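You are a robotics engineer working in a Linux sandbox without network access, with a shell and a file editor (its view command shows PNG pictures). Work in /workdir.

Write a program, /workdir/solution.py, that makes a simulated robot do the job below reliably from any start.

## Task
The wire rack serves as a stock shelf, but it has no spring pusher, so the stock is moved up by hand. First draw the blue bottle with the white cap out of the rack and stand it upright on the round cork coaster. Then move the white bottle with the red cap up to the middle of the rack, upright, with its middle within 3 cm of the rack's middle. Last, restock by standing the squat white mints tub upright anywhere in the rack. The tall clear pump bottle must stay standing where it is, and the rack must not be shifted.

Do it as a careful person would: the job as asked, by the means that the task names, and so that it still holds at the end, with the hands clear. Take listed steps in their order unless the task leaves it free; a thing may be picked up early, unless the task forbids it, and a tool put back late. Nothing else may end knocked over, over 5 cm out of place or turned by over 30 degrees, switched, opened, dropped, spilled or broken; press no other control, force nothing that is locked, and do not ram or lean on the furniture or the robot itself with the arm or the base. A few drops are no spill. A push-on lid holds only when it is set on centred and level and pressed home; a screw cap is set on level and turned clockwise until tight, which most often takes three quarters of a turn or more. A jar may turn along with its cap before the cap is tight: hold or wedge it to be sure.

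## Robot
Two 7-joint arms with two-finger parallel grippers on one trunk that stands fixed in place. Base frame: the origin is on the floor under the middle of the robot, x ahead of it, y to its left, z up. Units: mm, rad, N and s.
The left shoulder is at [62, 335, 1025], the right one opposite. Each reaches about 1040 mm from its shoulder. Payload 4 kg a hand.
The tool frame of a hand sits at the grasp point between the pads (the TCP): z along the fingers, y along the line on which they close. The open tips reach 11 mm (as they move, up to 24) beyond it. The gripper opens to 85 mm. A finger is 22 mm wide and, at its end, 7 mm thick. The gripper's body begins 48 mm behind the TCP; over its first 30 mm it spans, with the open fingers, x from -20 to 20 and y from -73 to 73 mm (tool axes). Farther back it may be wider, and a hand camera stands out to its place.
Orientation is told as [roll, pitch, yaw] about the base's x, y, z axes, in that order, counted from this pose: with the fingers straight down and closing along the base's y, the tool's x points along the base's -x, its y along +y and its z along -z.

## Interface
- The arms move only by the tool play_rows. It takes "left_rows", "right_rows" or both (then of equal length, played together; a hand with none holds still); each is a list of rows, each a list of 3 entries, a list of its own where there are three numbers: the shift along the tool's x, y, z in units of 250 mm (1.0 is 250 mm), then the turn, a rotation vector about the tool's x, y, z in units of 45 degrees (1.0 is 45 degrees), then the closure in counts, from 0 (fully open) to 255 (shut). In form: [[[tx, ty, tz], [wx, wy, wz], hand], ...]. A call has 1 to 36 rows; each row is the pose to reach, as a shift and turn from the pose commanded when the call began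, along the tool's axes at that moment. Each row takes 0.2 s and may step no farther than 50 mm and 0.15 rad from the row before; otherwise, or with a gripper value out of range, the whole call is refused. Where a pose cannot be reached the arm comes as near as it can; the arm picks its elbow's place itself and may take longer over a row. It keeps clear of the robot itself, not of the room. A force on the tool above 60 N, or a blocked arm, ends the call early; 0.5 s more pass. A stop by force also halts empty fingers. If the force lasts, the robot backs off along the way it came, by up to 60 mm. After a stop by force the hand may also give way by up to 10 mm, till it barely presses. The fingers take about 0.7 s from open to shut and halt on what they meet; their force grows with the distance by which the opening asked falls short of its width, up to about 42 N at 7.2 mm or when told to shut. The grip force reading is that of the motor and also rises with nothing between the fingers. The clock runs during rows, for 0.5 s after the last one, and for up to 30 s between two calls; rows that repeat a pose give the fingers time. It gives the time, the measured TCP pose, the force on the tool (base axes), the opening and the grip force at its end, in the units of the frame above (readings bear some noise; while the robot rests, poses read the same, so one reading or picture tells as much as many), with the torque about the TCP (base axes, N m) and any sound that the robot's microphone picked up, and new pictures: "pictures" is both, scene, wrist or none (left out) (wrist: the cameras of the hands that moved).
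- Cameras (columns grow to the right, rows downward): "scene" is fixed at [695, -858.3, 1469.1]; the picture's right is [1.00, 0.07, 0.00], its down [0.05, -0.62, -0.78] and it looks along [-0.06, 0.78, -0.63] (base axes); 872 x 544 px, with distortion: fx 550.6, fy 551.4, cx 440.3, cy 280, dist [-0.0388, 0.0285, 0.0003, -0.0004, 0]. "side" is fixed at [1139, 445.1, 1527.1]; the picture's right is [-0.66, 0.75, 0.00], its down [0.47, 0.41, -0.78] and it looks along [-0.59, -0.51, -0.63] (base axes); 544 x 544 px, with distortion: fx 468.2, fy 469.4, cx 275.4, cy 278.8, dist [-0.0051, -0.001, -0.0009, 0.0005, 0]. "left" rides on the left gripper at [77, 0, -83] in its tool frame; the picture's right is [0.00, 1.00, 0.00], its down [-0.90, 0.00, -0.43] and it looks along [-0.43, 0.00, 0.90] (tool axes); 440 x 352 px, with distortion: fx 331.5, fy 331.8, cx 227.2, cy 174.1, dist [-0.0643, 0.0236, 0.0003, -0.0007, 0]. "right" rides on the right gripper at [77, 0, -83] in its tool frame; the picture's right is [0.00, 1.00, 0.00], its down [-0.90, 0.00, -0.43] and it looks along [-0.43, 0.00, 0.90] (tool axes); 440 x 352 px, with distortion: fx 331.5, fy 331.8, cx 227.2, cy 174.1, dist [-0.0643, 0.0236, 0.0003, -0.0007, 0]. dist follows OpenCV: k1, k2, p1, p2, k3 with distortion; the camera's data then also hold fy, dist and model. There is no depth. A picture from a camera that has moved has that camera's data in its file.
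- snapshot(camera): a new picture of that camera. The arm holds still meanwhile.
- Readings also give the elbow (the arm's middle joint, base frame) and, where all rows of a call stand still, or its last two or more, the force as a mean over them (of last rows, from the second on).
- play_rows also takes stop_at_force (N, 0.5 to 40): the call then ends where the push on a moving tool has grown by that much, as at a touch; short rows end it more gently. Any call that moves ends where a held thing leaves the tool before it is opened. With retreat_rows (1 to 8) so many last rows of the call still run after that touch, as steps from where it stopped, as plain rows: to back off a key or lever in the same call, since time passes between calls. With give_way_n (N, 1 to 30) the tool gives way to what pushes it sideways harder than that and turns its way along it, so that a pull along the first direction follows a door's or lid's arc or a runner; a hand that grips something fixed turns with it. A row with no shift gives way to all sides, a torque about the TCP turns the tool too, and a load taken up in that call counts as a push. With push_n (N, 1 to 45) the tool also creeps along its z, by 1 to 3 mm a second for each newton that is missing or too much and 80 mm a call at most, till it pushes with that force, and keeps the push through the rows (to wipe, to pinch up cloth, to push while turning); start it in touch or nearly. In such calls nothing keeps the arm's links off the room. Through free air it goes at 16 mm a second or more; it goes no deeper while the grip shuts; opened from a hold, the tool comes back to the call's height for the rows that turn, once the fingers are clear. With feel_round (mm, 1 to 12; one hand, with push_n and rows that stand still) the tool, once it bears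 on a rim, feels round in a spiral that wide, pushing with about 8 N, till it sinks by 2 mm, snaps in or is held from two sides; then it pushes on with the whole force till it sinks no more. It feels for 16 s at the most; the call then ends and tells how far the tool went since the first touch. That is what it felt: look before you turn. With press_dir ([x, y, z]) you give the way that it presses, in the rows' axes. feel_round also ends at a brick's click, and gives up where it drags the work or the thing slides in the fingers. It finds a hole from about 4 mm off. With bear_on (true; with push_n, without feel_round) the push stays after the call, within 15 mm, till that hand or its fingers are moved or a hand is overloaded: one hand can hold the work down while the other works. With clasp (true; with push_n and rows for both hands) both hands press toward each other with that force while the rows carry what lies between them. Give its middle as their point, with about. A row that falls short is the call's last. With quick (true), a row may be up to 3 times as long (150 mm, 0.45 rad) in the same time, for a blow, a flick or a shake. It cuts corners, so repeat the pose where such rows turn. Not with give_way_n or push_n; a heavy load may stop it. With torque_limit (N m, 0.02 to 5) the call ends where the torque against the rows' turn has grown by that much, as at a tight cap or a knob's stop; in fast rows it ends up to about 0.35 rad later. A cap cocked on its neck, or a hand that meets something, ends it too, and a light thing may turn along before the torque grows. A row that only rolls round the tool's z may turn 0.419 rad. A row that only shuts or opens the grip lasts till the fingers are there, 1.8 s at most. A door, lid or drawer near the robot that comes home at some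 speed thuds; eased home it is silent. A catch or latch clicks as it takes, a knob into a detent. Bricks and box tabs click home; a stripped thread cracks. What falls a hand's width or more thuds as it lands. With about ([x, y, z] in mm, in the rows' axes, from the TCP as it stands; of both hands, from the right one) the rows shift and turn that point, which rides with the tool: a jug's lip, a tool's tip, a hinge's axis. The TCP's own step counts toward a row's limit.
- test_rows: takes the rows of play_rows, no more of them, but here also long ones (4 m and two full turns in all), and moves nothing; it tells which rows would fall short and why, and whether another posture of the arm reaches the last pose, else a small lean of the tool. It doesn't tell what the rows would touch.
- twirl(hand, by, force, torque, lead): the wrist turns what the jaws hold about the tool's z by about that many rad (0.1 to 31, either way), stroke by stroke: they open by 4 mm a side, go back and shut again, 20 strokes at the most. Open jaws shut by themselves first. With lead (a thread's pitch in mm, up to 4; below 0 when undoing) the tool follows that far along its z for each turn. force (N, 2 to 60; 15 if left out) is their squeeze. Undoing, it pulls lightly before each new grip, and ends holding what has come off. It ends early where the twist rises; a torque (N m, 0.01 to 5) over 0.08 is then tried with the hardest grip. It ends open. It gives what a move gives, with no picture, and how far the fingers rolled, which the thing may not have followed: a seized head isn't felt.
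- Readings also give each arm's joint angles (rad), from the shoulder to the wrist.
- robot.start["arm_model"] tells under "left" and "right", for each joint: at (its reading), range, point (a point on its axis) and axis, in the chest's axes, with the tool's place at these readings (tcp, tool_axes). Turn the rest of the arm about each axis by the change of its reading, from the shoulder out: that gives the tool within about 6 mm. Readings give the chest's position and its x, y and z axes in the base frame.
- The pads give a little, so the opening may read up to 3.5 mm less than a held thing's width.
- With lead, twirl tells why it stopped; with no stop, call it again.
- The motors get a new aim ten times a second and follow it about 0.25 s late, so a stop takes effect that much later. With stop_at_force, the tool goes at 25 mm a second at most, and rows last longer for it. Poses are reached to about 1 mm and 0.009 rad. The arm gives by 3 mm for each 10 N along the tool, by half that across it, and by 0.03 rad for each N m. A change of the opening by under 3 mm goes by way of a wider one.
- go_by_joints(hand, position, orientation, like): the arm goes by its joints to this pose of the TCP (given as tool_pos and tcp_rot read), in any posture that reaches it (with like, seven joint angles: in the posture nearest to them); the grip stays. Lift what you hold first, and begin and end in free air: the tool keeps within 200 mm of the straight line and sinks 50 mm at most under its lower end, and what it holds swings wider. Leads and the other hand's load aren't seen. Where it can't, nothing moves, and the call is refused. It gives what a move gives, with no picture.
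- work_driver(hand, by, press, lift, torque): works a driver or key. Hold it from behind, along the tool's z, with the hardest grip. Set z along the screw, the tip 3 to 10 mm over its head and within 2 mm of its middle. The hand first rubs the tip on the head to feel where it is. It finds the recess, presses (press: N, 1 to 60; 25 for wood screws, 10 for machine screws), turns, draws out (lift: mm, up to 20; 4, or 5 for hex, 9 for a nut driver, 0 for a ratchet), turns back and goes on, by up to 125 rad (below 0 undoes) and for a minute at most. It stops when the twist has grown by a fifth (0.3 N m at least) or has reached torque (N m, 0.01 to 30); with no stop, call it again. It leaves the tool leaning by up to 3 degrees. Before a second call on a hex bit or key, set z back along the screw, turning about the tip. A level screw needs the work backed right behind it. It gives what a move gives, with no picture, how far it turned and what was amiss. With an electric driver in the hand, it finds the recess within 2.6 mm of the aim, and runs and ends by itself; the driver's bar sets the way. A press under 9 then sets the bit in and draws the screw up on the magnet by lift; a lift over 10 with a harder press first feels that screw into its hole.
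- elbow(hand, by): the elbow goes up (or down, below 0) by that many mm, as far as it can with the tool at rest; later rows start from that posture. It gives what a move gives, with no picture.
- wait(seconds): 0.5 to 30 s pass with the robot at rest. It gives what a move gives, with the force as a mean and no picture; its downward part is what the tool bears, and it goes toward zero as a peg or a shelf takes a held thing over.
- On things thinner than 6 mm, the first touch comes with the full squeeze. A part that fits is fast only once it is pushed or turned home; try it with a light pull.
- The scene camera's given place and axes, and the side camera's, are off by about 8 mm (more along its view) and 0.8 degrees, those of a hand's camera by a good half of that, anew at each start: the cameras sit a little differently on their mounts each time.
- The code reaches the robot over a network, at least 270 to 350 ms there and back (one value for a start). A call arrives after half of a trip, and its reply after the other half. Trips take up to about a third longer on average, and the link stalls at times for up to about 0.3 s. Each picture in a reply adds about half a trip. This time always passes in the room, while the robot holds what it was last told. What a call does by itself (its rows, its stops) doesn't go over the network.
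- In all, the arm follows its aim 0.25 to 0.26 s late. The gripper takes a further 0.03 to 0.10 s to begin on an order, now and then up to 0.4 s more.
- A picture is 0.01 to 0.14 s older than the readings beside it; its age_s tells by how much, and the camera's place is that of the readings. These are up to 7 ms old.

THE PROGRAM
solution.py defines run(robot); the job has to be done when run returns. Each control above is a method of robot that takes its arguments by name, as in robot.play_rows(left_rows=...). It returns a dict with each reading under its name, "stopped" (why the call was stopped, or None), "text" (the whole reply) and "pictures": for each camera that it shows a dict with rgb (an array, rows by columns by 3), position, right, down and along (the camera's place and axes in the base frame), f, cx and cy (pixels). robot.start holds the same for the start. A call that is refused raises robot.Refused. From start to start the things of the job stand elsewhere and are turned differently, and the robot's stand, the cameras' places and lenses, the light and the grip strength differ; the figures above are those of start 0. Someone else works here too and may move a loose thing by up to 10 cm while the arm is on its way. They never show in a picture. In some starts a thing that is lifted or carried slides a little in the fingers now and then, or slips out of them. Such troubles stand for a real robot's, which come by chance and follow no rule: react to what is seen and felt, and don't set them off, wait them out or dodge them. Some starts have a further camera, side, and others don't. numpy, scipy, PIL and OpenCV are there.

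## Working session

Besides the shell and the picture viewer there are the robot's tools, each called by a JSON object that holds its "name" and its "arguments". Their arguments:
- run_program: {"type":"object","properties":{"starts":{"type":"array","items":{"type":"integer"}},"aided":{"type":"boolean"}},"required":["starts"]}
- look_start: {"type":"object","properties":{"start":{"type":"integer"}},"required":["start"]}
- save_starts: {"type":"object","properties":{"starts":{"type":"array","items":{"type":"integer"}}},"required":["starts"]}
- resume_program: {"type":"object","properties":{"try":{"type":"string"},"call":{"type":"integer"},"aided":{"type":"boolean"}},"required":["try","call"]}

Start 0 reads:
time_s: 0.0
left_tool_pos: [453.6, 75.3, 1100.0]
left_tcp_rot: [0.0, 0.0, 0.0]
left_ft_force: [0.2, 0.2, 0.1]
left_wrist_torque: [0.01, 0.02, -0.02]
left_opening: 84.9
left_gripper_force: 0.1
left_joint angles: [0.393, 0.394, -0.29, 1.208, 0.11, 1.555, 2.478]
left_elbow: [210.9, 271.9, 1415.5]
right_tool_pos: [431.3, -331.0, 1096.4]
right_tcp_rot: [0.0, -0.002, -0.002]
right_ft_force: [-0.4, 0.2, 0.6]
right_wrist_torque: [-0.01, 0.01, 0.01]
right_opening: 85.3
right_gripper_force: 0.0
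right_joint angles: [2.089, -0.578, 1.442, 1.573, 0.574, 1.639, 2.513]
right_elbow: [180.5, -517.1, 1379.5]
chest position: [-0.1, -0.0, 1024.8]
chest axes: [[1.0, -0.0002, 0.0], [0.0002, 1.0, 0.0], [0.0, 0.0, 1.0]]
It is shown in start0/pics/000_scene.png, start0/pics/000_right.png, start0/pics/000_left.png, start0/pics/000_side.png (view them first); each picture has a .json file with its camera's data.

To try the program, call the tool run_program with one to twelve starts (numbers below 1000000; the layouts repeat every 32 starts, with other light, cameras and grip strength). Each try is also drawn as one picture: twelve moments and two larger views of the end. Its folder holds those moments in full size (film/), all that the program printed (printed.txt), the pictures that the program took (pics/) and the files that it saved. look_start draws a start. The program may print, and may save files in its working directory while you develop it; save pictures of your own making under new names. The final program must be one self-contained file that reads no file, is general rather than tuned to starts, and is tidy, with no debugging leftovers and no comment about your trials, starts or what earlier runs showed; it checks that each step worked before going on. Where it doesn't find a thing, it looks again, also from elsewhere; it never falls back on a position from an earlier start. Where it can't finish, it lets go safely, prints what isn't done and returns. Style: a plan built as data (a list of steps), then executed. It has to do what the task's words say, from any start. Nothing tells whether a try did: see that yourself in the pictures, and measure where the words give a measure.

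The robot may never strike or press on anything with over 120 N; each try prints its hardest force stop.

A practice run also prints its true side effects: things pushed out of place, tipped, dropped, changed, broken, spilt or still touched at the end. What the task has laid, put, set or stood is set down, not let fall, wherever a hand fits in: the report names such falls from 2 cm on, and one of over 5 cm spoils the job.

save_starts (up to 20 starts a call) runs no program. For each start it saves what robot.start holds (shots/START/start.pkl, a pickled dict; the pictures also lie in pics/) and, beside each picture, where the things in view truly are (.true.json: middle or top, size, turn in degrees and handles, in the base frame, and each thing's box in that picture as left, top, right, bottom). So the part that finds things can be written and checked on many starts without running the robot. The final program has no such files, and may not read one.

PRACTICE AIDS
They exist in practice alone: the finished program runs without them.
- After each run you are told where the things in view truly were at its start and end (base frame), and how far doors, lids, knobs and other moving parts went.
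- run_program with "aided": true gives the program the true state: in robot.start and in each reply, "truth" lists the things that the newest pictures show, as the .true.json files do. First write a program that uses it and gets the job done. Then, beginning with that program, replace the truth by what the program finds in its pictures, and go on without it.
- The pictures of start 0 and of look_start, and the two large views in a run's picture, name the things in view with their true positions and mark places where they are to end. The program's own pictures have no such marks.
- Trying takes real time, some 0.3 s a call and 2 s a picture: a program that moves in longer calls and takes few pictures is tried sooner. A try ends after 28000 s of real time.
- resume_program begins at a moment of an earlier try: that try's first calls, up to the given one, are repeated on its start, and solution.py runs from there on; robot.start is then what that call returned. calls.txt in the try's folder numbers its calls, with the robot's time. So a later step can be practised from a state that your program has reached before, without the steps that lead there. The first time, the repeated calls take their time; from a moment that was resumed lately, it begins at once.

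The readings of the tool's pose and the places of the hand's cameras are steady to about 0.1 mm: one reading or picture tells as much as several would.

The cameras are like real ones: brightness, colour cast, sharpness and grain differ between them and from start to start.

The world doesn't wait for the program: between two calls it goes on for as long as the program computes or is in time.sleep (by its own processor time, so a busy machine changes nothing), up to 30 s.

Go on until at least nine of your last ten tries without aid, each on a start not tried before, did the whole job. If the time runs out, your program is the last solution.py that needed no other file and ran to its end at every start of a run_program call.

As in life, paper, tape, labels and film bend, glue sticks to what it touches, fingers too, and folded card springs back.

```bash
cd /workdir; ls -laR . | head -50; cat start0/pics/*.json; nproc; python3 -V; pip list 2>/dev/null
```

```text
.:
total 16
drwxr-xr-x  4 agent agent 4096 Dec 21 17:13 .
drwxr-xr-x 22 root  root  4096 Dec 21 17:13 ..
drwxr-xr-x  2 agent agent 4096 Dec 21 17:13 pics
drwxr-xr-x  3 agent agent 4096 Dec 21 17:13 start0

./pics:
total 8
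drwxr-xr-x 2 agent agent 4096 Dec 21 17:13 .
drwxr-xr-x 4 agent agent 4096 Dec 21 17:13 ..

./start0:
total 12
drwxr-xr-x 3 agent agent 4096 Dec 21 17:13 .
drwxr-xr-x 4 agent agent 4096 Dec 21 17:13 ..
drwxr-xr-x 2 agent agent 4096 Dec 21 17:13 pics

./start0/pics:
total 1368
drwxr-xr-x 2 agent agent   4096 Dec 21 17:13 .
drwxr-xr-x 3 agent agent   4096 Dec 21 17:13 ..
-rw-r--r-- 1 agent agent    273 Jan  1  1970 000_left.json
-rw-r--r-- 1 agent agent 172974 Jan  1  1970 000_left.png
-rw-r--r-- 1 agent agent    271 Jan  1  1970 000_right.json
-rw-r--r-- 1 agent agent 185189 Jan  1  1970 000_right.png
-rw-r--r-- 1 agent agent    274 Jan  1  1970 000_scene.json
-rw-r--r-- 1 agent agent 628383 Jan  1  1970 000_scene.png
-rw-r--r-- 1 agent agent    274 Jan  1  1970 000_side.json
-rw-r--r-- 1 agent agent 377925 Jan  1  1970 000_side.png
{"position": [377.6, 75.6, 1182.7], "right": [0.0006, 1.0, -0.0006], "down": [0.9027, -0.0003, 0.4302], "along": [0.4302, -0.0007, -0.9027], "f": 331.5, "cx": 227.2, "cy": 174.1, "fy": 331.8, "dist": [-0.0643, 0.0236, 0.0003, -0.0007, 0], "model": "radial", "age_s": 0.114}{"position": [354.3, -330.9, 1178.7], "right": [0.0015, 1.0, 0.0], "down": [0.9018, -0.0014, 0.4319], "along": [0.4319, -0.0007, -0.9018], "f": 331.5, "cx": 227.2, "cy": 174.1, "fy": 331.8, "dist": [-0.0643, 0.0236, 0.0003, -0.0007, 0], "model": "radial", "age_s": 0.087}{"position": [695.0, -858.3, 1469.1], "right": [0.9973, 0.0731, 0.0], "down": [0.0458, -0.6248, -0.7794], "along": [-0.057, 0.7773, -0.6265], "f": 550.6, "cx": 440.3, "cy": 280.0, "fy": 551.4, "dist": [-0.0388, 0.0285, 0.0003, -0.0004, 0], "model": "radial", "age_s": 0.082}{"position": [1139.0, 445.1, 1527.1], "right": [-0.6567, 0.7542, 0.0], "down": [0.4736, 0.4124, -0.7782], "along": [-0.5869, -0.511, -0.628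], "f": 468.2, "cx": 275.4, "cy": 278.8, "fy": 469.4, "dist": [-0.0051, -0.001, -0.0009, 0.0005, 0], "model": "radial", "age_s": 0.093}2
Python 3.13.15
```

View /workdir/start0/pics/000_scene.png

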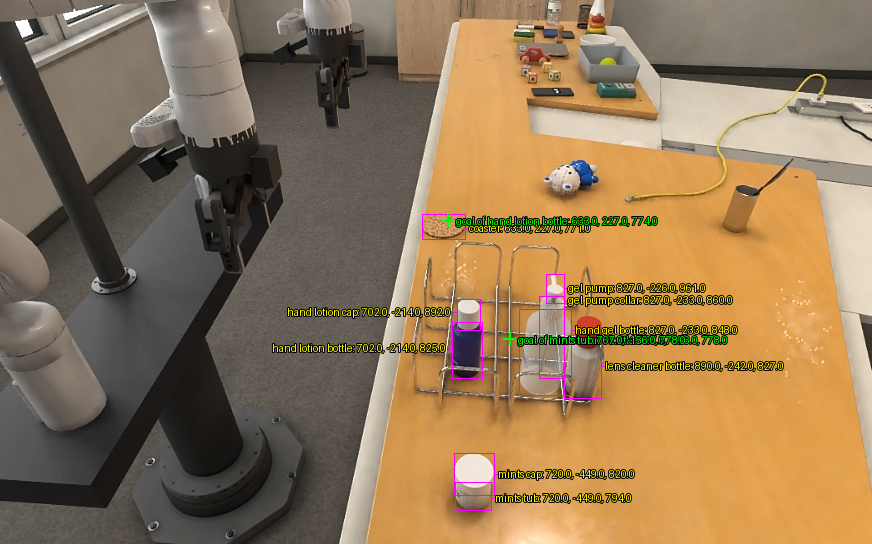

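View /workdir/start0/pics/000_right.png

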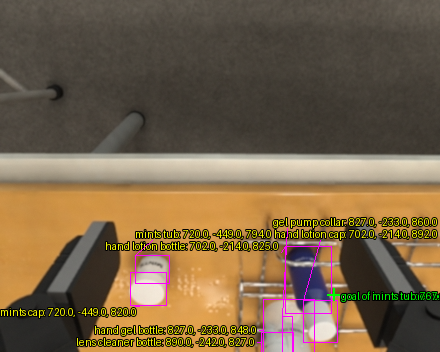

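View /workdir/start0/pics/000_left.png

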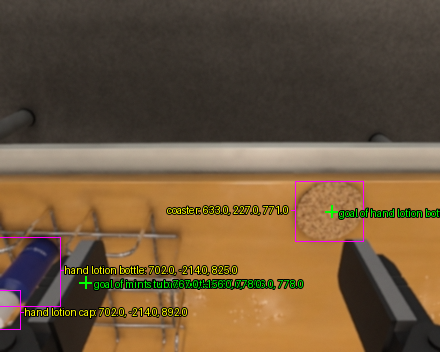

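View /workdir/start0/pics/000_side.png

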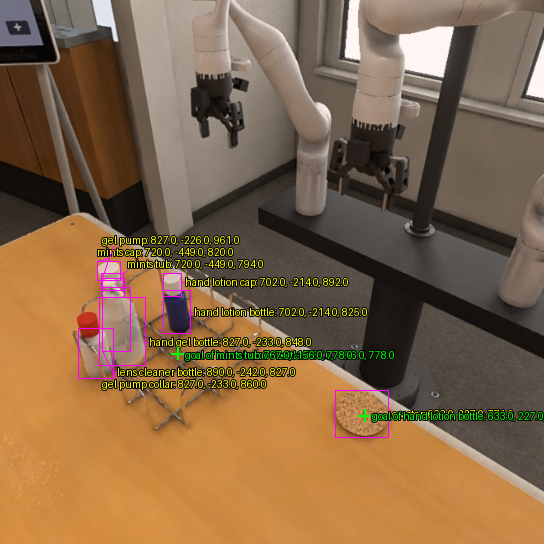

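{"name": "save_starts", "arguments": {"starts": [0,1,2,3,4,5,6,7,8,9,10,11,12,13,14,15,16,17,18,19]}}

```text
shots/0: start.pkl, pics/000_scene.true.json, pics/000_right.true.json, pics/000_left.true.json, pics/000_side.true.json
shots/1: start.pkl, pics/000_scene.true.json, pics/000_right.true.json, pics/000_left.true.json, pics/000_side.true.json
shots/2: start.pkl, pics/000_scene.true.json, pics/000_right.true.json, pics/000_left.true.json, pics/000_side.true.json
shots/3: start.pkl, pics/000_scene.true.json, pics/000_right.true.json, pics/000_left.true.json, pics/000_side.true.json
shots/4: start.pkl, pics/000_scene.true.json, pics/000_right.true.json, pics/000_left.true.json, pics/000_side.true.json
shots/5: start.pkl, pics/000_scene.true.json, pics/000_right.true.json, pics/000_left.true.json, pics/000_side.true.json
shots/6: start.pkl, pics/000_scene.true.json, pics/000_right.true.json, pics/000_left.true.json, pics/000_side.true.json
shots/7: start.pkl, pics/000_scene.true.json, pics/000_right.true.json, pics/000_left.true.json, pics/000_side.true.json
shots/8: start.pkl, pics/000_scene.true.json, pics/000_right.true.json, pics/000_left.true.json, pics/000_side.true.json
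shots/9: start.pkl, pics/000_scene.true.json, pics/000_right.true.json, pics/000_left.true.json, pics/000_side.true.json
shots/10: start.pkl, pics/000_scene.true.json, pics/000_right.true.json, pics/000_left.true.json, pics/000_side.true.json
shots/11: start.pkl, pics/000_scene.true.json, pics/000_right.true.json, pics/000_left.true.json, pics/000_side.true.json
shots/12: start.pkl, pics/000_scene.true.json, pics/000_right.true.json, pics/000_left.true.json, pics/000_side.true.json
shots/13: start.pkl, pics/000_scene.true.json, pics/000_right.true.json, pics/000_left.true.json, pics/000_side.true.json
shots/14: start.pkl, pics/000_scene.true.json, pics/000_right.true.json, pics/000_left.true.json, pics/000_side.true.json
shots/15: start.pkl, pics/000_scene.true.json, pics/000_right.true.json, pics/000_left.true.json, pics/000_side.true.json
shots/16: start.pkl, pics/000_scene.true.json, pics/000_right.true.json, pics/000_left.true.json, pics/000_side.true.json
shots/17: start.pkl, pics/000_scene.true.json, pics/000_right.true.json, pics/000_left.true.json, pics/000_side.true.json
shots/18: start.pkl, pics/000_scene.true.json, pics/000_right.true.json, pics/000_left.true.json, pics/000_side.true.json
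shots/19: start.pkl, pics/000_scene.true.json, pics/000_right.true.json, pics/000_left.true.json, pics/000_side.true.json
```

```bash
cd /workdir; ls -R shots | head -40; python3 -c "
import numpy, scipy, cv2, PIL; print(numpy.__version__, scipy.__version__, cv2.__version__, PIL.__version__)"; free -g
```

```text
shots:
0
1
10
11
12
13
14
15
16
17
18
19
2
3
4
5
6
7
8
9

shots/0:
pics
start.pkl

shots/0/pics:
000_left.json
000_left.png
000_left.true.json
000_right.json
000_right.png
000_right.true.json
000_scene.json
000_scene.png
000_scene.true.json
000_side.json
000_side.png
000_side.true.json

2.3.5 1.16.1 4.12.0 12.3.0
               total        used        free      shared  buff/cache   available
Mem:               3           0           3           0           0           3
Swap:              0           0           0
```

```bash
cd /workdir; cat shots/0/pics/000_scene.true.json; echo; python3 -c "
import pickle
s=pickle.load(open('shots/0/start.pkl','rb'))
for k,v in s.items():
    if k=='pictures':
        for c,p in v.items(): print(c,{a:(b if a!='rgb' else b.shape) for a,b in p.items()})
    else: print(k,':',v)
"
```

```text
{"time_s": 0.0, "things": [{"name": "hand lotion bottle", "centre": [702.0, -214.0, 825.0], "size": [48.0, 48.0, 115.0], "yaw": -90.0, "tilt": 0, "foot_top_z": [768.0, 883.0], "box": [452, 322, 482, 378]}, {"name": "coaster", "top": [633.0, 227.0, 774.0], "size": [80.0, 80.0], "yaw": 82.0}, {"name": "lens cleaner bottle", "centre": [890.0, -242.0, 827.0], "size": [52.0, 52.0, 115.0], "yaw": -91.0, "tilt": 4, "foot_top_z": [768.0, 886.0], "box": [564, 338, 601, 398]}, {"name": "wire rack", "top": [767.0, -156.0, 778.0], "size": [280.0, 240.0], "yaw": -90.0}, {"name": "mints tub", "centre": [720.0, -449.0, 794.0], "size": [48.0, 48.0, 52.0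], "yaw": -90.0, "tilt": 0, "foot_top_z": [768.0, 820.0], "box": [455, 482, 491, 510]}, {"name": "hand gel bottle", "centre": [827.0, -233.0, 848.0], "size": [68.0, 68.0, 160.0], "yaw": -92.0, "tilt": 0, "foot_top_z": [768.0, 928.0], "box": [519, 309, 571, 395]}, {"name": "hand lotion cap", "centre": [702.0, -214.0, 892.0], "size": [34.0, 34.0, 36.0], "yaw": -90.0, "tilt": 0, "foot_top_z": [874.0, 910.0], "box": [457, 299, 480, 330]}, {"name": "coaster", "centre": [633.0, 227.0, 771.0], "size": [100.0, 100.0, 6.0], "yaw": 82.0, "tilt": 0, "foot_top_z": [768.0, 774.0], "box": [422, 214, 465, 239]}, {"name": "mints cap", "centre": [720.0, -449.0, 820.0], "size": [51.0, 51.0, 18.0], "yaw": -90.0, "tilt": 0, "foot_top_z": [811.0, 829.0], "box": [454, 453, 494, 495]}, {"name": "gel pump", "centre": [827.0, -226.0, 961.0], "handles": [[827.0, -233.0, 968.0]], "moves": "slides", "axis": [0.0, 0.0, -1.0], "now": -0.0, "shut_open": [0.0, 14.0], "box": [546, 274, 564, 303]}, {"name": "gel pump collar", "centre": [827.0, -233.0, 860.0], "size": [34.0, 34.0, 164.0], "yaw": -92.0, "tilt": 0, "foot_top_z": [778.0, 942.0], "box": [539, 296, 564, 378]}]}
stopped : None
text : time_s: 0.0
left_tool_pos: [453.6, 75.3, 1100.0]
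left_tcp_rot: [0.0, 0.0, 0.0]
left_ft_force: [0.2, 0.2, 0.1]
left_wrist_torque: [0.01, 0.02, -0.02]
left_opening: 84.9
left_gripper_force: 0.1
left_joint angles: [0.393, 0.394, -0.29, 1.208, 0.11, 1.555, 2.478]
left_elbow: [210.9, 271.9, 1415.5]
right_tool_pos: [431.3, -331.0, 1096.4]
right_tcp_rot: [0.0, -0.002, -0.002]
right_ft_force: [-0.4, 0.2, 0.6]
right_wrist_torque: [-0.01, 0.01, 0.01]
right_opening: 85.3
right_gripper_force: 0.0
right_joint angles: [2.089, -0.578, 1.442, 1.573, 0.574, 1.639, 2.513]
right_elbow: [180.5, -517.1, 1379.5]
chest position: [-0.1, -0.0, 1024.8]
chest axes: [[1.0, -0.0002, 0.0], [0.0002, 1.0, 0.0], [0.0, 0.0, 1.0]]
time_s : 0.0
left_tool_pos : [453.6, 75.3, 1100.0]
left_tcp_rot : [0.0, 0.0, 0.0]
left_ft_force : [0.2, 0.2, 0.1]
left_wrist_torque : [0.01, 0.02, -0.02]
left_opening : 84.9
left_gripper_force : 0.1
left_joint angles : [0.393, 0.394, -0.29, 1.208, 0.11, 1.555, 2.478]
left_elbow : [210.9, 271.9, 1415.5]
right_tool_pos : [431.3, -331.0, 1096.4]
right_tcp_rot : [0.0, -0.002, -0.002]
right_ft_force : [-0.4, 0.2, 0.6]
right_wrist_torque : [-0.01, 0.01, 0.01]
right_opening : 85.3
right_gripper_force : 0.0
right_joint angles : [2.089, -0.578, 1.442, 1.573, 0.574, 1.639, 2.513]
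right_elbow : [180.5, -517.1, 1379.5]
chest position : [-0.1, -0.0, 1024.8]
chest axes : [[1.0, -0.0002, 0.0], [0.0002, 1.0, 0.0], [0.0, 0.0, 1.0]]
scene {'position': array([ 695. , -858.3, 1469.1]), 'right': array([0.9973, 0.0731, 0.    ]), 'down': array([ 0.0458, -0.6248, -0.7794]), 'along': array([-0.057 ,  0.7773, -0.6265]), 'f': 550.6, 'cx': 440.3, 'cy': 280.0, 'fy': 551.4, 'dist': array([-0.0388,  0.0285,  0.0003, -0.0004,  0.    ]), 'model': 'radial', 'age_s': 0.082, 'rgb': (544, 872, 3)}
right {'position': array([ 354.3, -330.9, 1178.7]), 'right': array([0.0015, 1.    , 0.    ]), 'down': array([ 0.9018, -0.0014,  0.4319]), 'along': array([ 4.319e-01, -7.000e-04, -9.018e-01]), 'f': 331.5, 'cx': 227.2, 'cy': 174.1, 'fy': 331.8, 'dist': array([-0.0643,  0.0236,  0.0003, -0.0007,  0.    ]), 'model': 'radial', 'age_s': 0.087, 'rgb': (352, 440, 3)}
left {'position': array([ 377.6,   75.6, 1182.7]), 'right': array([ 6.e-04,  1.e+00, -6.e-04]), 'down': array([ 9.027e-01, -3.000e-04,  4.302e-01]), 'along': array([ 4.302e-01, -7.000e-04, -9.027e-01]), 'f': 331.5, 'cx': 227.2, 'cy': 174.1, 'fy': 331.8, 'dist': array([-0.0643,  0.0236,  0.0003, -0.0007,  0.    ]), 'model': 'radial', 'age_s': 0.114, 'rgb': (352, 440, 3)}
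side {'position': array([1139. ,  445.1, 1527.1]), 'right': array([-0.6567,  0.7542,  0.    ]), 'down': array([ 0.4736,  0.4124, -0.7782]), 'along': array([-0.5869, -0.511 , -0.628 ]), 'f': 468.2, 'cx': 275.4, 'cy': 278.8, 'fy': 469.4, 'dist': array([-0.0051, -0.001 , -0.0009,  0.0005,  0.    ]), 'model': 'radial', 'age_s': 0.093, 'rgb': (544, 544, 3)}
arm_model : {'left': {'at': [0.39235, 0.3941, -0.2899, 1.20742, 0.10996, 1.55491, 2.47889], 'range': [[-3.05433, 3.05433], [-2.19911, 2.19911], [-3.05433, 3.05433], [0.03491, 2.53073], [-3.05433, 3.05433], [-2.04204, 2.04204], [-3.05433, 3.05433]], 'point': [[60.0, 330.0, -128.4], [62.1, 335.0, 0.0], [139.1, 310.0, 194.3], [209.9, 274.1, 389.2], [370.3, 140.9, 386.6], [453.6, 75.6, 385.0], [453.6, 75.4, 217.5]], 'axis': [[0.0, 0.0, -1.0], [0.3823, 0.924, 0.0], [0.3547, -0.1468, 0.9234], [0.6102, 0.7846, -0.1097], [0.7882, -0.6152, -0.0157], [0.6153, 0.7883, 0.0], [0.0002, -0.0001, -1.0]], 'slides': [False, False, False, False, False, False, False], 'tcp': [453.6, 75.4, 75.5], 'tool_axes': [[-1.0, 0.0001, -0.0002], [0.0001, 1.0, -0.0001], [0.0002, -0.0001, -1.0]]}, 'right': {'at': [2.08916, -0.57823, 1.44112, 1.57254, 0.57491, 1.63869, 2.5124], 'range': [[-3.05433, 3.05433], [-2.19911, 2.19911], [-3.05433, 3.05433], [0.03491, 2.53073], [-3.05433, 3.05433], [-2.04204, 2.04204], [-3.05433, 3.05433]], 'point': [[60.0, -330.0, -128.4], [64.7, -327.3, 0.0], [127.2, -424.1, 176.2], [180.8, -519.8, 355.8], [345.7, -393.4, 373.7], [431.1, -331.2, 381.0], [431.3, -331.0, 213.6]], 'axis': [[0.0, 0.0, 1.0], [-0.8687, -0.4954, 0.0], [-0.2708, 0.4748, -0.8374], [-0.5237, 0.6573, 0.542], [-0.8073, -0.5861, -0.0692], [-0.5875, 0.8092, -0.0006], [-0.0015, -0.0004, 1.0]], 'slides': [False, False, False, False, False, False, False], 'tcp': [431.5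, -330.9, 71.5], 'tool_axes': [[-1.0, 0.0012, -0.0015], [0.0012, 1.0, 0.0004], [0.0015, 0.0004, -1.0]]}}
```

```bash
cd /workdir; mkdir -p tmp; python3 -c "
from PIL import Image
for k in range(0,20,4):
    M=Image.new('RGB',(872*2,544*2))
    for i in range(4):
        M.paste(Image.open(f'shots/{k+i}/pics/000_scene.png'),((i%2)*872,(i//2)*544))
    M.save(f'tmp/m{k}.png')
"
```

```text
(no output)
```

View /workdir/tmp/m0.png

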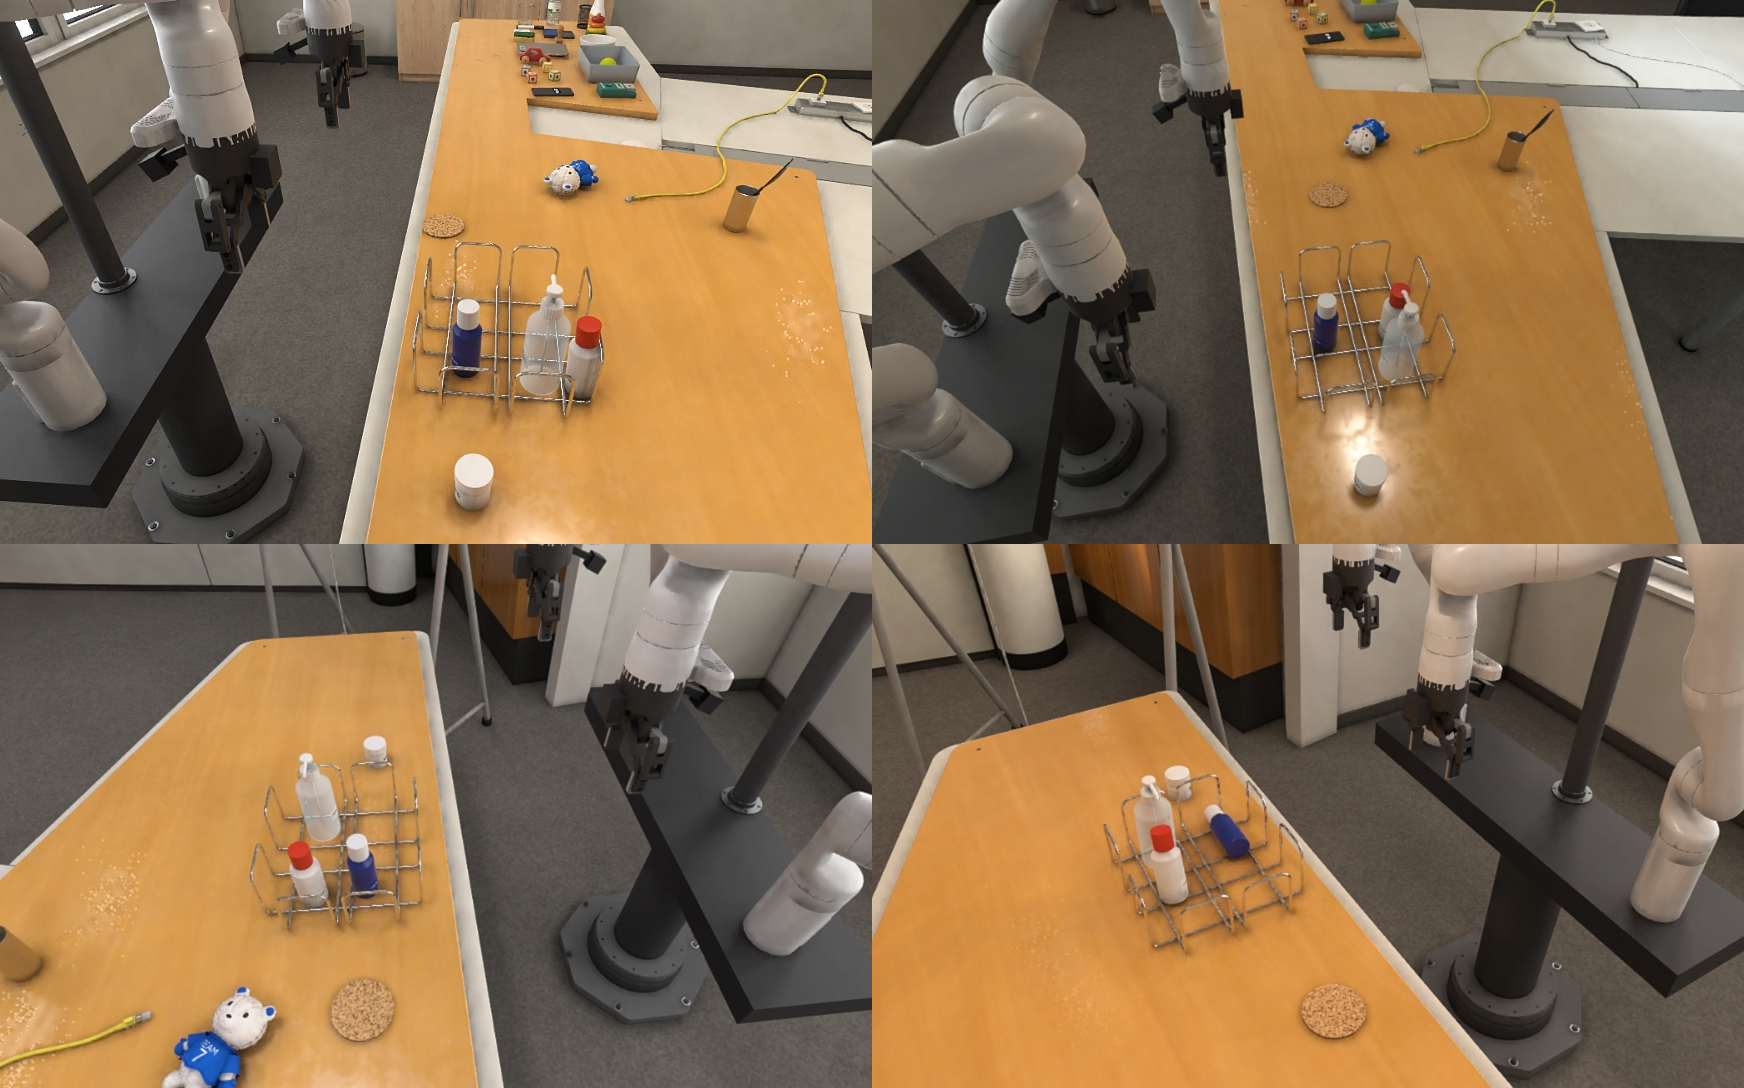

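View /workdir/tmp/m4.png

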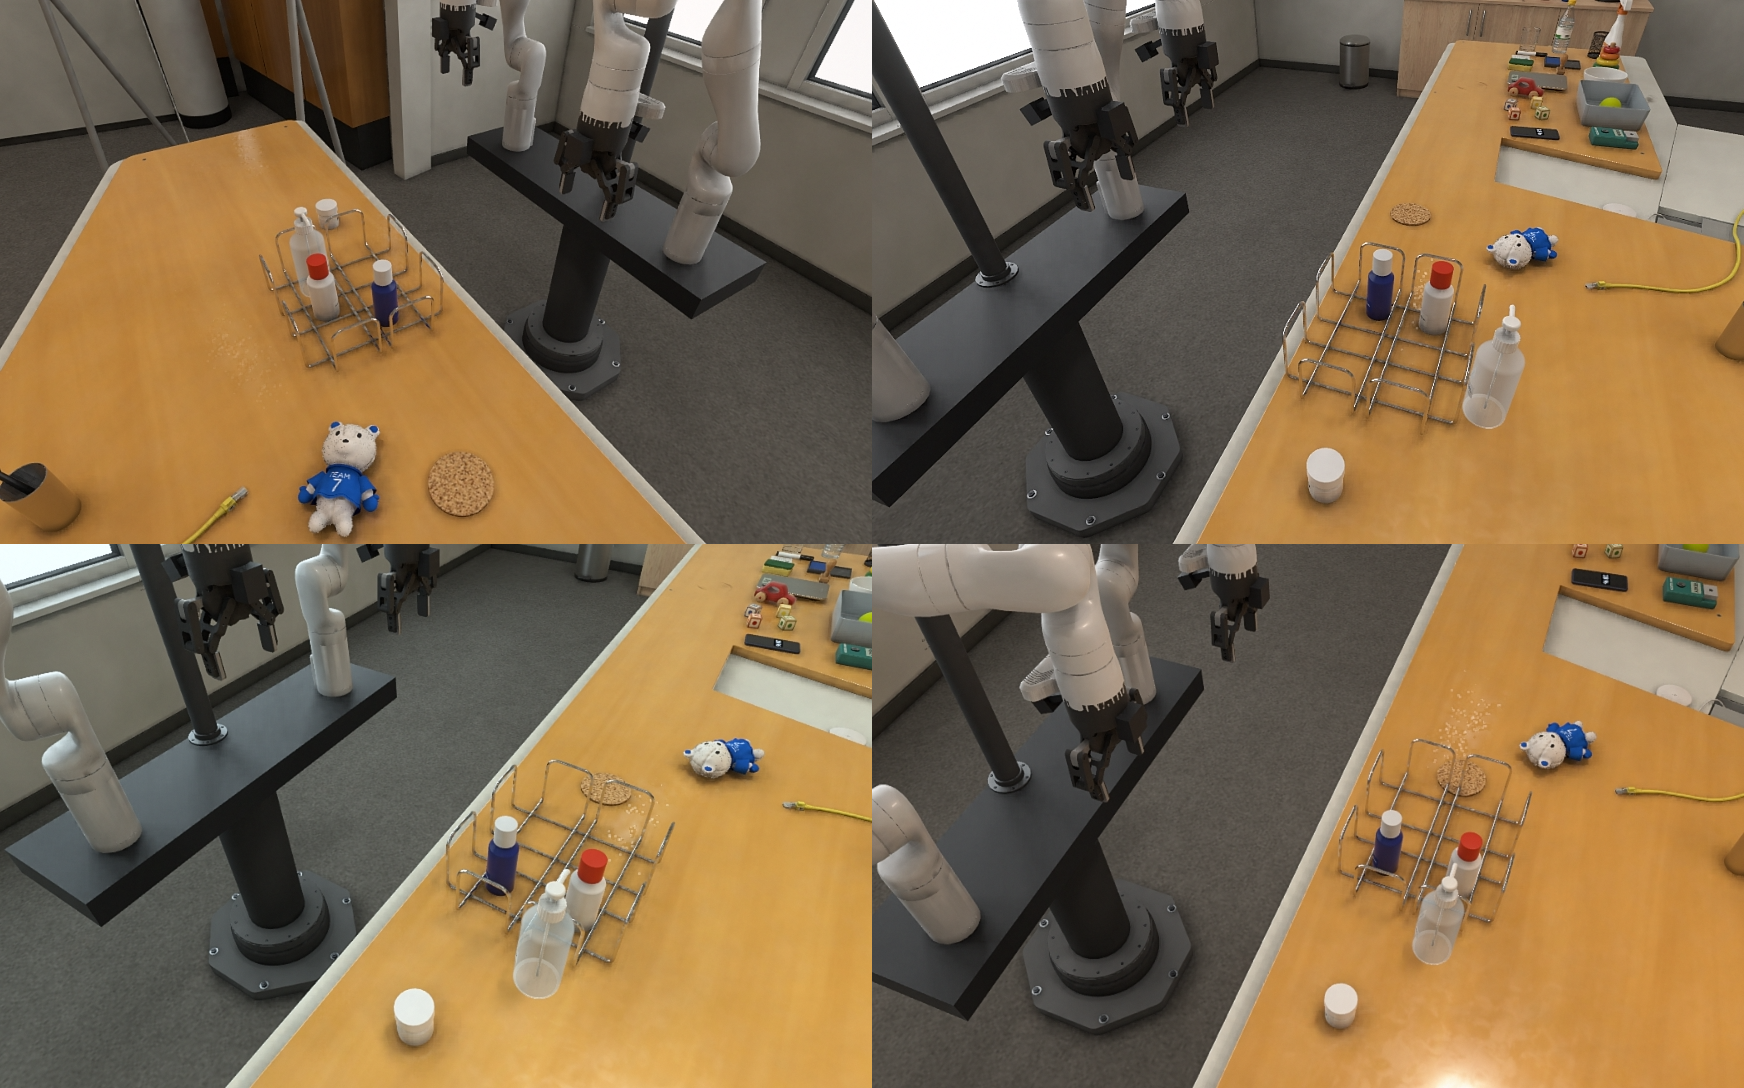

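```bash
cd /workdir; cat > tmp/tr.py <<'E'
import json,glob,pickle,numpy as np
def truth(s):
    T={}
    for f in sorted(glob.glob(f'/workdir/shots/{s}/pics/*.true.json')):
        for t in json.load(open(f))['things']:
            k=t['name']+('_top' if 'top' in t and t['name']=='coaster' else '')
            T.setdefault(k,t)
    return T
def start(s): return pickle.load(open(f'/workdir/shots/{s}/start.pkl','rb'))
if __name__=='__main__':
  import os
  for s in sorted(int(x) for x in os.listdir('/workdir/shots')):
    T=truth(s); S=start(s)
    print('==',s,[k for k in ('scene','side') if k in S], S['scene']['position'], S['left_tool_pos'],S['right_tool_pos'],S['chest position'])
    for k,t in sorted(T.items()):
        if k in('coaster_top','gel pump collar'): continue
        print('   ',k,t.get('centre',t.get('top')),t.get('size'),t.get('yaw'),t.get('tilt'),t.get('foot_top_z'),t.get('handles',''))
E
python3 tmp/tr.py | head -120
```

```text
Traceback (most recent call last):
  File "/workdir/tmp/tr.py", line 14, in <module>
    print('==',s,[k for k in ('scene','side') if k in S], S['scene']['position'], S['left_tool_pos'],S['right_tool_pos'],S['chest position'])
                                                          ~^^^^^^^^^
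KeyError: 'scene'
```

```bash
cd /workdir; python3 - <<'E'
import pickle
s=pickle.load(open('shots/0/start.pkl','rb'))
print(s.keys())
E
sed -i "s/\[k for k in ('scene','side') if k in S\], S\['scene'\]\['position'\]/list(S['pictures']), S['pictures']['scene']['position']/" tmp/tr.py; python3 tmp/tr.py
```

```text
dict_keys(['stopped', 'text', 'time_s', 'left_tool_pos', 'left_tcp_rot', 'left_ft_force', 'left_wrist_torque', 'left_opening', 'left_gripper_force', 'left_joint angles', 'left_elbow', 'right_tool_pos', 'right_tcp_rot', 'right_ft_force', 'right_wrist_torque', 'right_opening', 'right_gripper_force', 'right_joint angles', 'right_elbow', 'chest position', 'chest axes', 'pictures', 'arm_model'])
== 0 ['scene', 'right', 'left', 'side'] [ 695.  -858.3 1469.1] [453.6, 75.3, 1100.0] [431.3, -331.0, 1096.4] [-0.1, -0.0, 1024.8]
    coaster [633.0, 227.0, 771.0] [100.0, 100.0, 6.0] 82.0 0 [768.0, 774.0] 
    gel pump [827.0, -226.0, 961.0] None None None None [[827.0, -233.0, 968.0]]
    hand gel bottle [827.0, -233.0, 848.0] [68.0, 68.0, 160.0] -92.0 0 [768.0, 928.0] 
    hand lotion bottle [702.0, -214.0, 825.0] [48.0, 48.0, 115.0] -90.0 0 [768.0, 883.0] 
    hand lotion cap [702.0, -214.0, 892.0] [34.0, 34.0, 36.0] -90.0 0 [874.0, 910.0] 
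    lens cleaner bottle [890.0, -242.0, 827.0] [52.0, 52.0, 115.0] -91.0 4 [768.0, 886.0] 
    mints cap [720.0, -449.0, 820.0] [51.0, 51.0, 18.0] -90.0 0 [811.0, 829.0] 
    mints tub [720.0, -449.0, 794.0] [48.0, 48.0, 52.0] -90.0 0 [768.0, 820.0] 
    wire rack [767.0, -156.0, 778.0] [280.0, 240.0] -90.0 None None 
== 1 ['scene', 'right', 'left', 'side'] [ 571.7 -731.4 1617.3] [542.0, 40.8, 1068.7] [406.5, -360.9, 1083.8] [-0.0, -0.1, 1024.9]
    coaster [799.0, 242.0, 771.0] [100.0, 100.0, 6.0] -141.0 0 [768.0, 774.0] 
    gel pump [827.0, -278.0, 961.0] None None None None [[827.0, -286.0, 968.0]]
    hand gel bottle [827.0, -286.0, 848.0] [68.0, 68.0, 160.0] -90.0 0 [768.0, 928.0] 
    hand lotion bottle [702.0, -204.0, 825.0] [48.0, 48.0, 115.0] -90.0 0 [768.0, 883.0] 
    hand lotion cap [702.0, -204.0, 892.0] [34.0, 34.0, 36.0] -90.0 0 [874.0, 910.0] 
    lens cleaner bottle [842.0, -204.0, 825.0] [52.0, 52.0, 115.0] -90.0 0 [768.0, 883.0] 
    lens cleaner cap [842.0, -204.0, 892.0] [37.0, 37.0, 36.0] -90.0 0 [874.0, 910.0] 
    mints cap [720.0, -489.0, 820.0] [51.0, 51.0, 18.0] -90.0 0 [811.0, 829.0] 
    mints tub [720.0, -489.0, 794.0] [48.0, 48.0, 52.0] -90.0 0 [768.0, 820.0] 
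    wire rack [772.0, -204.0, 778.0] [280.0, 240.0] -90.0 None None 
== 2 ['scene', 'right', 'left', 'side'] [ 704.4  729.4 1551.3] [399.2, 228.2, 1094.0] [445.3, -114.5, 1134.6] [-0.1, -0.0, 1025.0]
    hand gel bottle [882.0, 14.0, 848.0] [68.0, 68.0, 160.0] -91.0 0 [768.0, 928.0] 
    hand lotion bottle [795.0, 174.0, 825.0] [48.0, 48.0, 115.0] -91.0 0 [768.0, 883.0] 
    hand lotion cap [795.0, 174.0, 892.0] [34.0, 34.0, 36.0] -91.0 0 [874.0, 910.0] 
    lens cleaner bottle [892.0, 181.0, 825.0] [52.0, 52.0, 115.0] -89.0 0 [768.0, 883.0] 
    mints tub [770.0, -189.0, 794.0] [48.0, 48.0, 52.0] -90.0 0 [768.0, 820.0] 
    wire rack [832.0, 96.0, 778.0] [280.0, 240.0] -90.0 None None 
== 3 ['scene', 'right', 'left', 'side'] [1064.3  808.4 1695.5] [448.8, 100.2, 1064.1] [388.8, -245.7, 1121.4] [-0.1, 0.1, 1024.7]
    coaster [716.0, 253.0, 771.0] [100.0, 100.0, 6.0] -70.0 0 [768.0, 774.0] 
    hand gel bottle [827.0, -209.0, 851.0] [68.0, 68.0, 160.0] -90.0 6 [767.0, 934.0] 
    hand lotion bottle [694.0, -193.0, 794.0] [48.0, 48.0, 115.0] 16.0 94 [761.0, 827.0] 
    hand lotion cap [692.0, -259.0, 789.0] [34.0, 34.0, 36.0] 16.0 94 [767.0, 811.0] 
    lens cleaner bottle [841.0, -112.0, 829.0] [52.0, 52.0, 115.0] -89.0 10 [767.0, 890.0] 
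    mints tub [720.0, -386.0, 794.0] [48.0, 48.0, 52.0] -90.0 0 [768.0, 820.0] 
    wire rack [772.0, -121.0, 778.0] [280.0, 240.0] -90.0 None None 
== 4 ['scene', 'right', 'left', 'side'] [1075.3  818.2 1493.2] [510.2, 364.5, 1060.4] [441.1, -130.0, 1098.3] [-0.0, 0.1, 1024.8]
    hand gel bottle [883.0, 16.0, 848.0] [68.0, 68.0, 160.0] -91.0 0 [768.0, 928.0] 
    hand lotion bottle [795.0, 177.0, 825.0] [48.0, 48.0, 115.0] -91.0 0 [768.0, 883.0] 
    hand lotion cap [795.0, 177.0, 892.0] [34.0, 34.0, 36.0] -91.0 0 [874.0, 910.0] 
    lens cleaner bottle [892.0, 99.0, 825.0] [52.0, 52.0, 115.0] -90.0 0 [768.0, 883.0] 
    mints cap [770.0, -186.0, 820.0] [51.0, 51.0, 18.0] -90.0 0 [811.0, 829.0] 
    mints tub [770.0, -186.0, 794.0] [48.0, 48.0, 52.0] -90.0 0 [768.0, 820.0] 
    wire rack [832.0, 99.0, 778.0] [280.0, 240.0] -90.0 None None 
== 5 ['scene', 'right', 'left', 'side'] [ 943.4 -599.2 1441.6] [417.0, 194.1, 1102.2] [448.0, -103.6, 1106.1] [-0.0, 0.1, 1024.8]
    hand gel bottle [1017.0, -45.0, 848.0] [68.0, 68.0, 160.0] -90.0 0 [768.0, 928.0] 
    hand lotion bottle [801.0, 126.0, 825.0] [48.0, 48.0, 115.0] -90.0 0 [768.0, 883.0] 
    hand lotion cap [801.0, 126.0, 892.0] [34.0, 34.0, 36.0] -90.0 0 [874.0, 910.0] 
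    lens cleaner bottle [907.0, 123.0, 825.0] [52.0, 52.0, 115.0] -90.0 0 [768.0, 883.0] 
    mints tub [820.0, -249.0, 794.0] [48.0, 48.0, 52.0] -90.0 0 [768.0, 820.0] 
    wire rack [837.0, 36.0, 778.0] [280.0, 240.0] -90.0 None None 
== 6 ['scene', 'right', 'left', 'side'] [ 989.4 -659.4 1477.2] [438.6, 137.9, 1077.4] [409.9, -208.2, 1143.2] [-0.1, -0.1, 1024.7]
    hand gel bottle [877.0, -215.0, 848.0] [68.0, 68.0, 160.0] -90.0 0 [768.0, 928.0] 
    hand lotion bottle [752.0, -84.0, 825.0] [48.0, 48.0, 115.0] -90.0 0 [768.0, 883.0] 
    hand lotion cap [752.0, -84.0, 892.0] [34.0, 34.0, 36.0] -90.0 0 [874.0, 910.0] 
    lens cleaner bottle [890.0, -84.0, 825.0] [52.0, 52.0, 115.0] -91.0 0 [768.0, 883.0] 
    mints tub [770.0, -369.0, 794.0] [48.0, 48.0, 52.0] -90.0 0 [768.0, 820.0] 
    wire rack [822.0, -14.0, 778.0] [280.0, 240.0] -90.0 None None 
== 7 ['scene', 'right', 'left', 'side'] [ 898.6 -723.3 1855.9] [425.1, 175.0, 1097.2] [416.0, -195.4, 1140.6] [0.1, 0.0, 1024.7]
    hand gel bottle [877.0, -91.0, 848.0] [68.0, 68.0, 160.0] -90.0 0 [768.0, 928.0] 
    hand lotion bottle [752.0, 45.0, 825.0] [48.0, 48.0, 115.0] -90.0 0 [768.0, 883.0] 
    hand lotion cap [752.0, 45.0, 892.0] [34.0, 34.0, 36.0] -90.0 0 [874.0, 910.0] 
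    lens cleaner bottle [890.0, 45.0, 825.0] [52.0, 52.0, 115.0] -91.0 0 [768.0, 883.0] 
    mints tub [770.0, -260.0, 794.0] [48.0, 48.0, 52.0] -90.0 0 [768.0, 820.0] 
    wire rack [822.0, 115.0, 778.0] [280.0, 240.0] -90.0 None None 
== 8 ['scene', 'right', 'left', 'side'] [ 734.2  643.9 1599.7] [432.9, 155.0, 1117.6] [481.6, -252.0, 1069.6] [0.1, 0.0, 1024.9]
    gel pump [877.0, -208.0, 961.0] None None None None [[877.0, -216.0, 968.0]]
    hand gel bottle [877.0, -216.0, 848.0] [68.0, 68.0, 160.0] -90.0 0 [768.0, 928.0] 
    hand lotion bottle [759.0, 55.0, 794.0] [48.0, 48.0, 115.0] 14.0 94 [762.0, 827.0] 
    lens cleaner bottle [871.0, -16.0, 825.0] [52.0, 52.0, 115.0] -97.0 0 [768.0, 883.0] 
    mints cap [770.0, -330.0, 820.0] [51.0, 51.0, 18.0] -90.0 0 [811.0, 829.0] 
    mints tub [770.0, -330.0, 794.0] [48.0, 48.0, 52.0] -90.0 0 [768.0, 820.0] 
    wire rack [805.0, -15.0, 778.0] [280.0, 240.0] -90.0 None None 
== 9 ['scene', 'right', 'left', 'side'] [ 919.1 -384.5 1577.9] [463.3, 284.1, 1071.3] [447.0, -108.4, 1079.1] [-0.1, 0.1, 1024.6]
    hand gel bottle [932.0, 76.0, 848.0] [68.0, 68.0, 160.0] -93.0 0 [768.0, 928.0] 
    hand lotion bottle [792.0, 82.0, 794.0] [48.0, 48.0, 115.0] 19.0 94 [761.0, 827.0] 
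    lens cleaner bottle [883.0, 114.0, 805.0] [52.0, 52.0, 115.0] -17.0 94 [767.0, 843.0] 
    mints tub [820.0, -130.0, 794.0] [48.0, 48.0, 52.0] -90.0 0 [768.0, 820.0] 
    wire rack [872.0, 155.0, 778.0] [280.0, 240.0] -90.0 None None 
== 10 ['scene', 'right', 'left', 'side'] [1049.6  658.6 1529.8] [398.3, 229.8, 1111.4] [436.4, -145.2, 1114.5] [0.2, 0.0, 1024.7]
    hand gel bottle [892.0, 1.0, 851.0] [68.0, 68.0, 160.0] -89.0 9 [766.0, 937.0] 
    hand lotion bottle [752.0, 74.0, 825.0] [48.0, 48.0, 115.0] -90.0 0 [768.0, 883.0] 
    hand lotion cap [752.0, 74.0, 892.0] [34.0, 34.0, 36.0] -90.0 0 [874.0, 910.0] 
    lens cleaner bottle [892.0, 74.0, 825.0] [52.0, 52.0, 115.0] -90.0 0 [768.0, 883.0] 
    mints cap [770.0, -211.0, 820.0] [51.0, 51.0, 18.0] -90.0 0 [811.0, 829.0] 
    mints tub [770.0, -211.0, 794.0] [48.0, 48.0, 52.0] -90.0 0 [768.0, 820.0] 
    wire rack [822.0, 4.0, 778.0] [280.0, 240.0] -90.0 None None 
== 11 ['scene', 'right', 'left', 'side'] [1219.7  432.5 1929.7] [454.6, 68.9, 1092.1] [388.0, -381.0, 1150.8] [-0.0, -0.0, 1024.8]
    hand gel bottle [822.0, -276.0, 848.0] [68.0, 68.0, 160.0] -107.0 0 [768.0, 928.0] 
    hand lotion bottle [702.0, -263.0, 825.0] [48.0, 48.0, 115.0] -90.0 0 [768.0, 883.0] 
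    hand lotion cap [702.0, -263.0, 892.0] [34.0, 34.0, 36.0] -90.0 0 [874.0, 910.0] 
    lens cleaner bottle [890.0, -291.0, 827.0] [52.0, 52.0, 115.0] -91.0 4 [768.0, 886.0] 
    mints tub [720.0, -498.0, 794.0] [48.0, 48.0, 52.0] -90.0 0 [768.0, 820.0] 
    wire rack [767.0, -204.0, 778.0] [280.0, 240.0] -90.0 None None 
== 12 ['scene', 'right', 'left', 'side'] [1137.5  861.5 1534.5] [444.0, 386.6, 1073.6] [365.5, -89.7, 1157.7] [0.0, 0.2, 1024.9]
    hand gel bottle [877.0, 250.0, 849.0] [68.0, 68.0, 160.0] -90.0 1 [768.0, 929.0] 
    hand lotion bottle [752.0, 170.0, 825.0] [48.0, 48.0, 115.0] -90.0 0 [768.0, 883.0] 
    hand lotion cap [752.0, 170.0, 892.0] [34.0, 34.0, 36.0] -90.0 0 [874.0, 910.0] 
    lens cleaner bottle [892.0, 170.0, 825.0] [52.0, 52.0, 115.0] -90.0 0 [768.0, 883.0] 
    mints tub [770.0, -115.0, 794.0] [48.0, 48.0, 52.0] -90.0 0 [768.0, 820.0] 
    wire rack [822.0, 170.0, 778.0] [280.0, 240.0] -90.0 None None 
== 13 ['scene', 'right', 'left', 'side'] [1068.8 -335.1 1569.1] [397.9, 230.4, 1122.1] [370.4, -66.6, 1156.3] [-0.1, -0.1, 1024.8]
    hand gel bottle [877.0, -53.0, 848.0] [68.0, 68.0, 160.0] -90.0 0 [768.0, 928.0] 
    hand lotion bottle [752.0, 118.0, 825.0] [48.0, 48.0, 115.0] -90.0 0 [768.0, 883.0] 
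    hand lotion cap [752.0, 118.0, 892.0] [34.0, 34.0, 36.0] -90.0 0 [874.0, 910.0] 
    lens cleaner bottle [890.0, 118.0, 825.0] [52.0, 52.0, 115.0] -91.0 0 [768.0, 883.0] 
    mints tub [770.0, -167.0, 794.0] [48.0, 48.0, 52.0] -90.0 0 [768.0, 820.0] 
    wire rack [822.0, 188.0, 778.0] [280.0, 240.0] -90.0 None None 
== 14 ['scene', 'right', 'left', 'side'] [1346.1  782.9 1694.5] [447.6, 104.8, 1063.9] [416.0, -195.7, 1084.8] [-0.0, 0.0, 1024.8]
    hand gel bottle [877.0, -225.0, 848.0] [68.0, 68.0, 160.0] -90.0 0 [768.0, 928.0] 
    hand lotion bottle [757.0, -100.0, 825.0] [48.0, 48.0, 115.0] -90.0 0 [768.0, 883.0] 
    hand lotion cap [757.0, -100.0, 892.0] [34.0, 34.0, 36.0] -90.0 0 [874.0, 910.0] 
    lens cleaner bottle [889.0, -109.0, 825.0] [52.0, 52.0, 115.0] -91.0 0 [768.0, 883.0] 
    mints tub [770.0, -394.0, 794.0] [48.0, 48.0, 52.0] -90.0 0 [768.0, 820.0] 
    wire rack [822.0, -19.0, 778.0] [280.0, 240.0] -90.0 None None 
== 15 ['scene', 'right', 'left', 'side'] [ 738.7  696.2 1732.4] [349.3, 140.0, 1159.2] [438.9, -137.0, 1131.1] [0.0, 0.1, 1024.7]
    hand gel bottle [1007.0, -96.0, 848.0] [68.0, 68.0, 160.0] -90.0 0 [768.0, 928.0] 
    hand lotion bottle [872.0, -16.0, 825.0] [48.0, 48.0, 115.0] -92.0 0 [768.0, 883.0] 
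    lens cleaner bottle [971.0, -15.0, 825.0] [52.0, 52.0, 115.0] -90.0 0 [768.0, 883.0] 
    mints tub [849.0, -300.0, 794.0] [48.0, 48.0, 52.0] -90.0 0 [768.0, 820.0] 
    wire rack [831.0, -15.0, 778.0] [280.0, 240.0] -90.0 None None 
== 16 ['scene', 'right', 'left', 'side'] [1257.3  710.3 1550.8] [457.4, 293.5, 1078.2] [375.7, -19.7, 1059.0] [-0.1, 0.1, 1024.7]
    hand gel bottle [832.0, 65.0, 848.0] [68.0, 68.0, 160.0] -91.0 0 [768.0, 928.0] 
    hand lotion bottle [745.0, 224.0, 825.0] [48.0, 48.0, 115.0] -91.0 0 [768.0, 883.0] 
    hand lotion cap [745.0, 224.0, 892.0] [34.0, 34.0, 36.0] -91.0 0 [874.0, 910.0] 
    lens cleaner bottle [842.0, 231.0, 825.0] [52.0, 52.0, 115.0] -89.0 0 [768.0, 883.0] 
    lens cleaner cap [842.0, 231.0, 892.0] [37.0, 37.0, 36.0] -89.0 0 [874.0, 910.0] 
    mints cap [720.0, -139.0, 820.0] [51.0, 51.0, 18.0] -90.0 0 [811.0, 829.0] 
    mints tub [720.0, -139.0, 794.0] [48.0, 48.0, 52.0] -90.0 0 [768.0, 820.0] 
    wire rack [782.0, 146.0, 778.0] [280.0, 240.0] -90.0 None None 
== 17 ['scene', 'right', 'left', 'side'] [1498.3  131.  1828.5] [455.8, 60.6, 1161.3] [371.6, -271.1, 1145.0] [-0.0, 0.0, 1024.8]
    hand gel bottle [876.0, -283.0, 848.0] [68.0, 68.0, 160.0] -96.0 0 [768.0, 928.0] 
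    hand lotion bottle [752.0, -263.0, 825.0] [48.0, 48.0, 115.0] -90.0 0 [768.0, 883.0] 
    lens cleaner bottle [940.0, -291.0, 827.0] [52.0, 52.0, 115.0] -91.0 4 [768.0, 886.0] 
    mints tub [770.0, -498.0, 794.0] [48.0, 48.0, 52.0] -90.0 0 [768.0, 820.0] 
    wire rack [817.0, -205.0, 778.0] [280.0, 240.0] -90.0 None None 
== 18 ['scene', 'right', 'left', 'side'] [ 946.1  874.3 1389.8] [428.0, 168.3, 1087.6] [493.9, -226.2, 1066.3] [-0.0, 0.0, 1024.9]
    hand gel bottle [887.0, -6.0, 851.0] [68.0, 68.0, 160.0] -88.0 9 [767.0, 936.0] 
    hand lotion bottle [752.0, 65.0, 825.0] [48.0, 48.0, 115.0] -90.0 0 [768.0, 883.0] 
    hand lotion cap [752.0, 65.0, 892.0] [34.0, 34.0, 36.0] -90.0 0 [874.0, 910.0] 
    lens cleaner bottle [892.0, 65.0, 825.0] [52.0, 52.0, 115.0] -90.0 0 [768.0, 883.0] 
    mints cap [770.0, -220.0, 820.0] [51.0, 51.0, 18.0] -90.0 0 [811.0, 829.0] 
    mints tub [770.0, -220.0, 794.0] [48.0, 48.0, 52.0] -90.0 0 [768.0, 820.0] 
    wire rack [822.0, -5.0, 778.0] [280.0, 240.0] -90.0 None None 
== 19 ['scene', 'right', 'left', 'side'] [ 704.1  825.1 1554.6] [408.9, 210.5, 1142.6] [411.7, -204.4, 1077.9] [-0.1, -0.0, 1024.7]
    hand gel bottle [877.0, -140.0, 848.0] [68.0, 68.0, 160.0] -90.0 0 [768.0, 928.0] 
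    hand lotion bottle [752.0, 11.0, 825.0] [48.0, 48.0, 115.0] -90.0 0 [768.0, 883.0] 
    hand lotion cap [752.0, 11.0, 892.0] [34.0, 34.0, 36.0] -90.0 0 [874.0, 910.0] 
    lens cleaner bottle [892.0, 11.0, 825.0] [52.0, 52.0, 115.0] -90.0 0 [768.0, 883.0] 
    mints cap [770.0, -274.0, 820.0] [51.0, 51.0, 18.0] -90.0 0 [811.0, 829.0] 
    mints tub [770.0, -274.0, 794.0] [48.0, 48.0, 52.0] -90.0 0 [768.0, 820.0] 
    wire rack [822.0, -59.0, 778.0] [280.0, 240.0] -90.0 None None 
```

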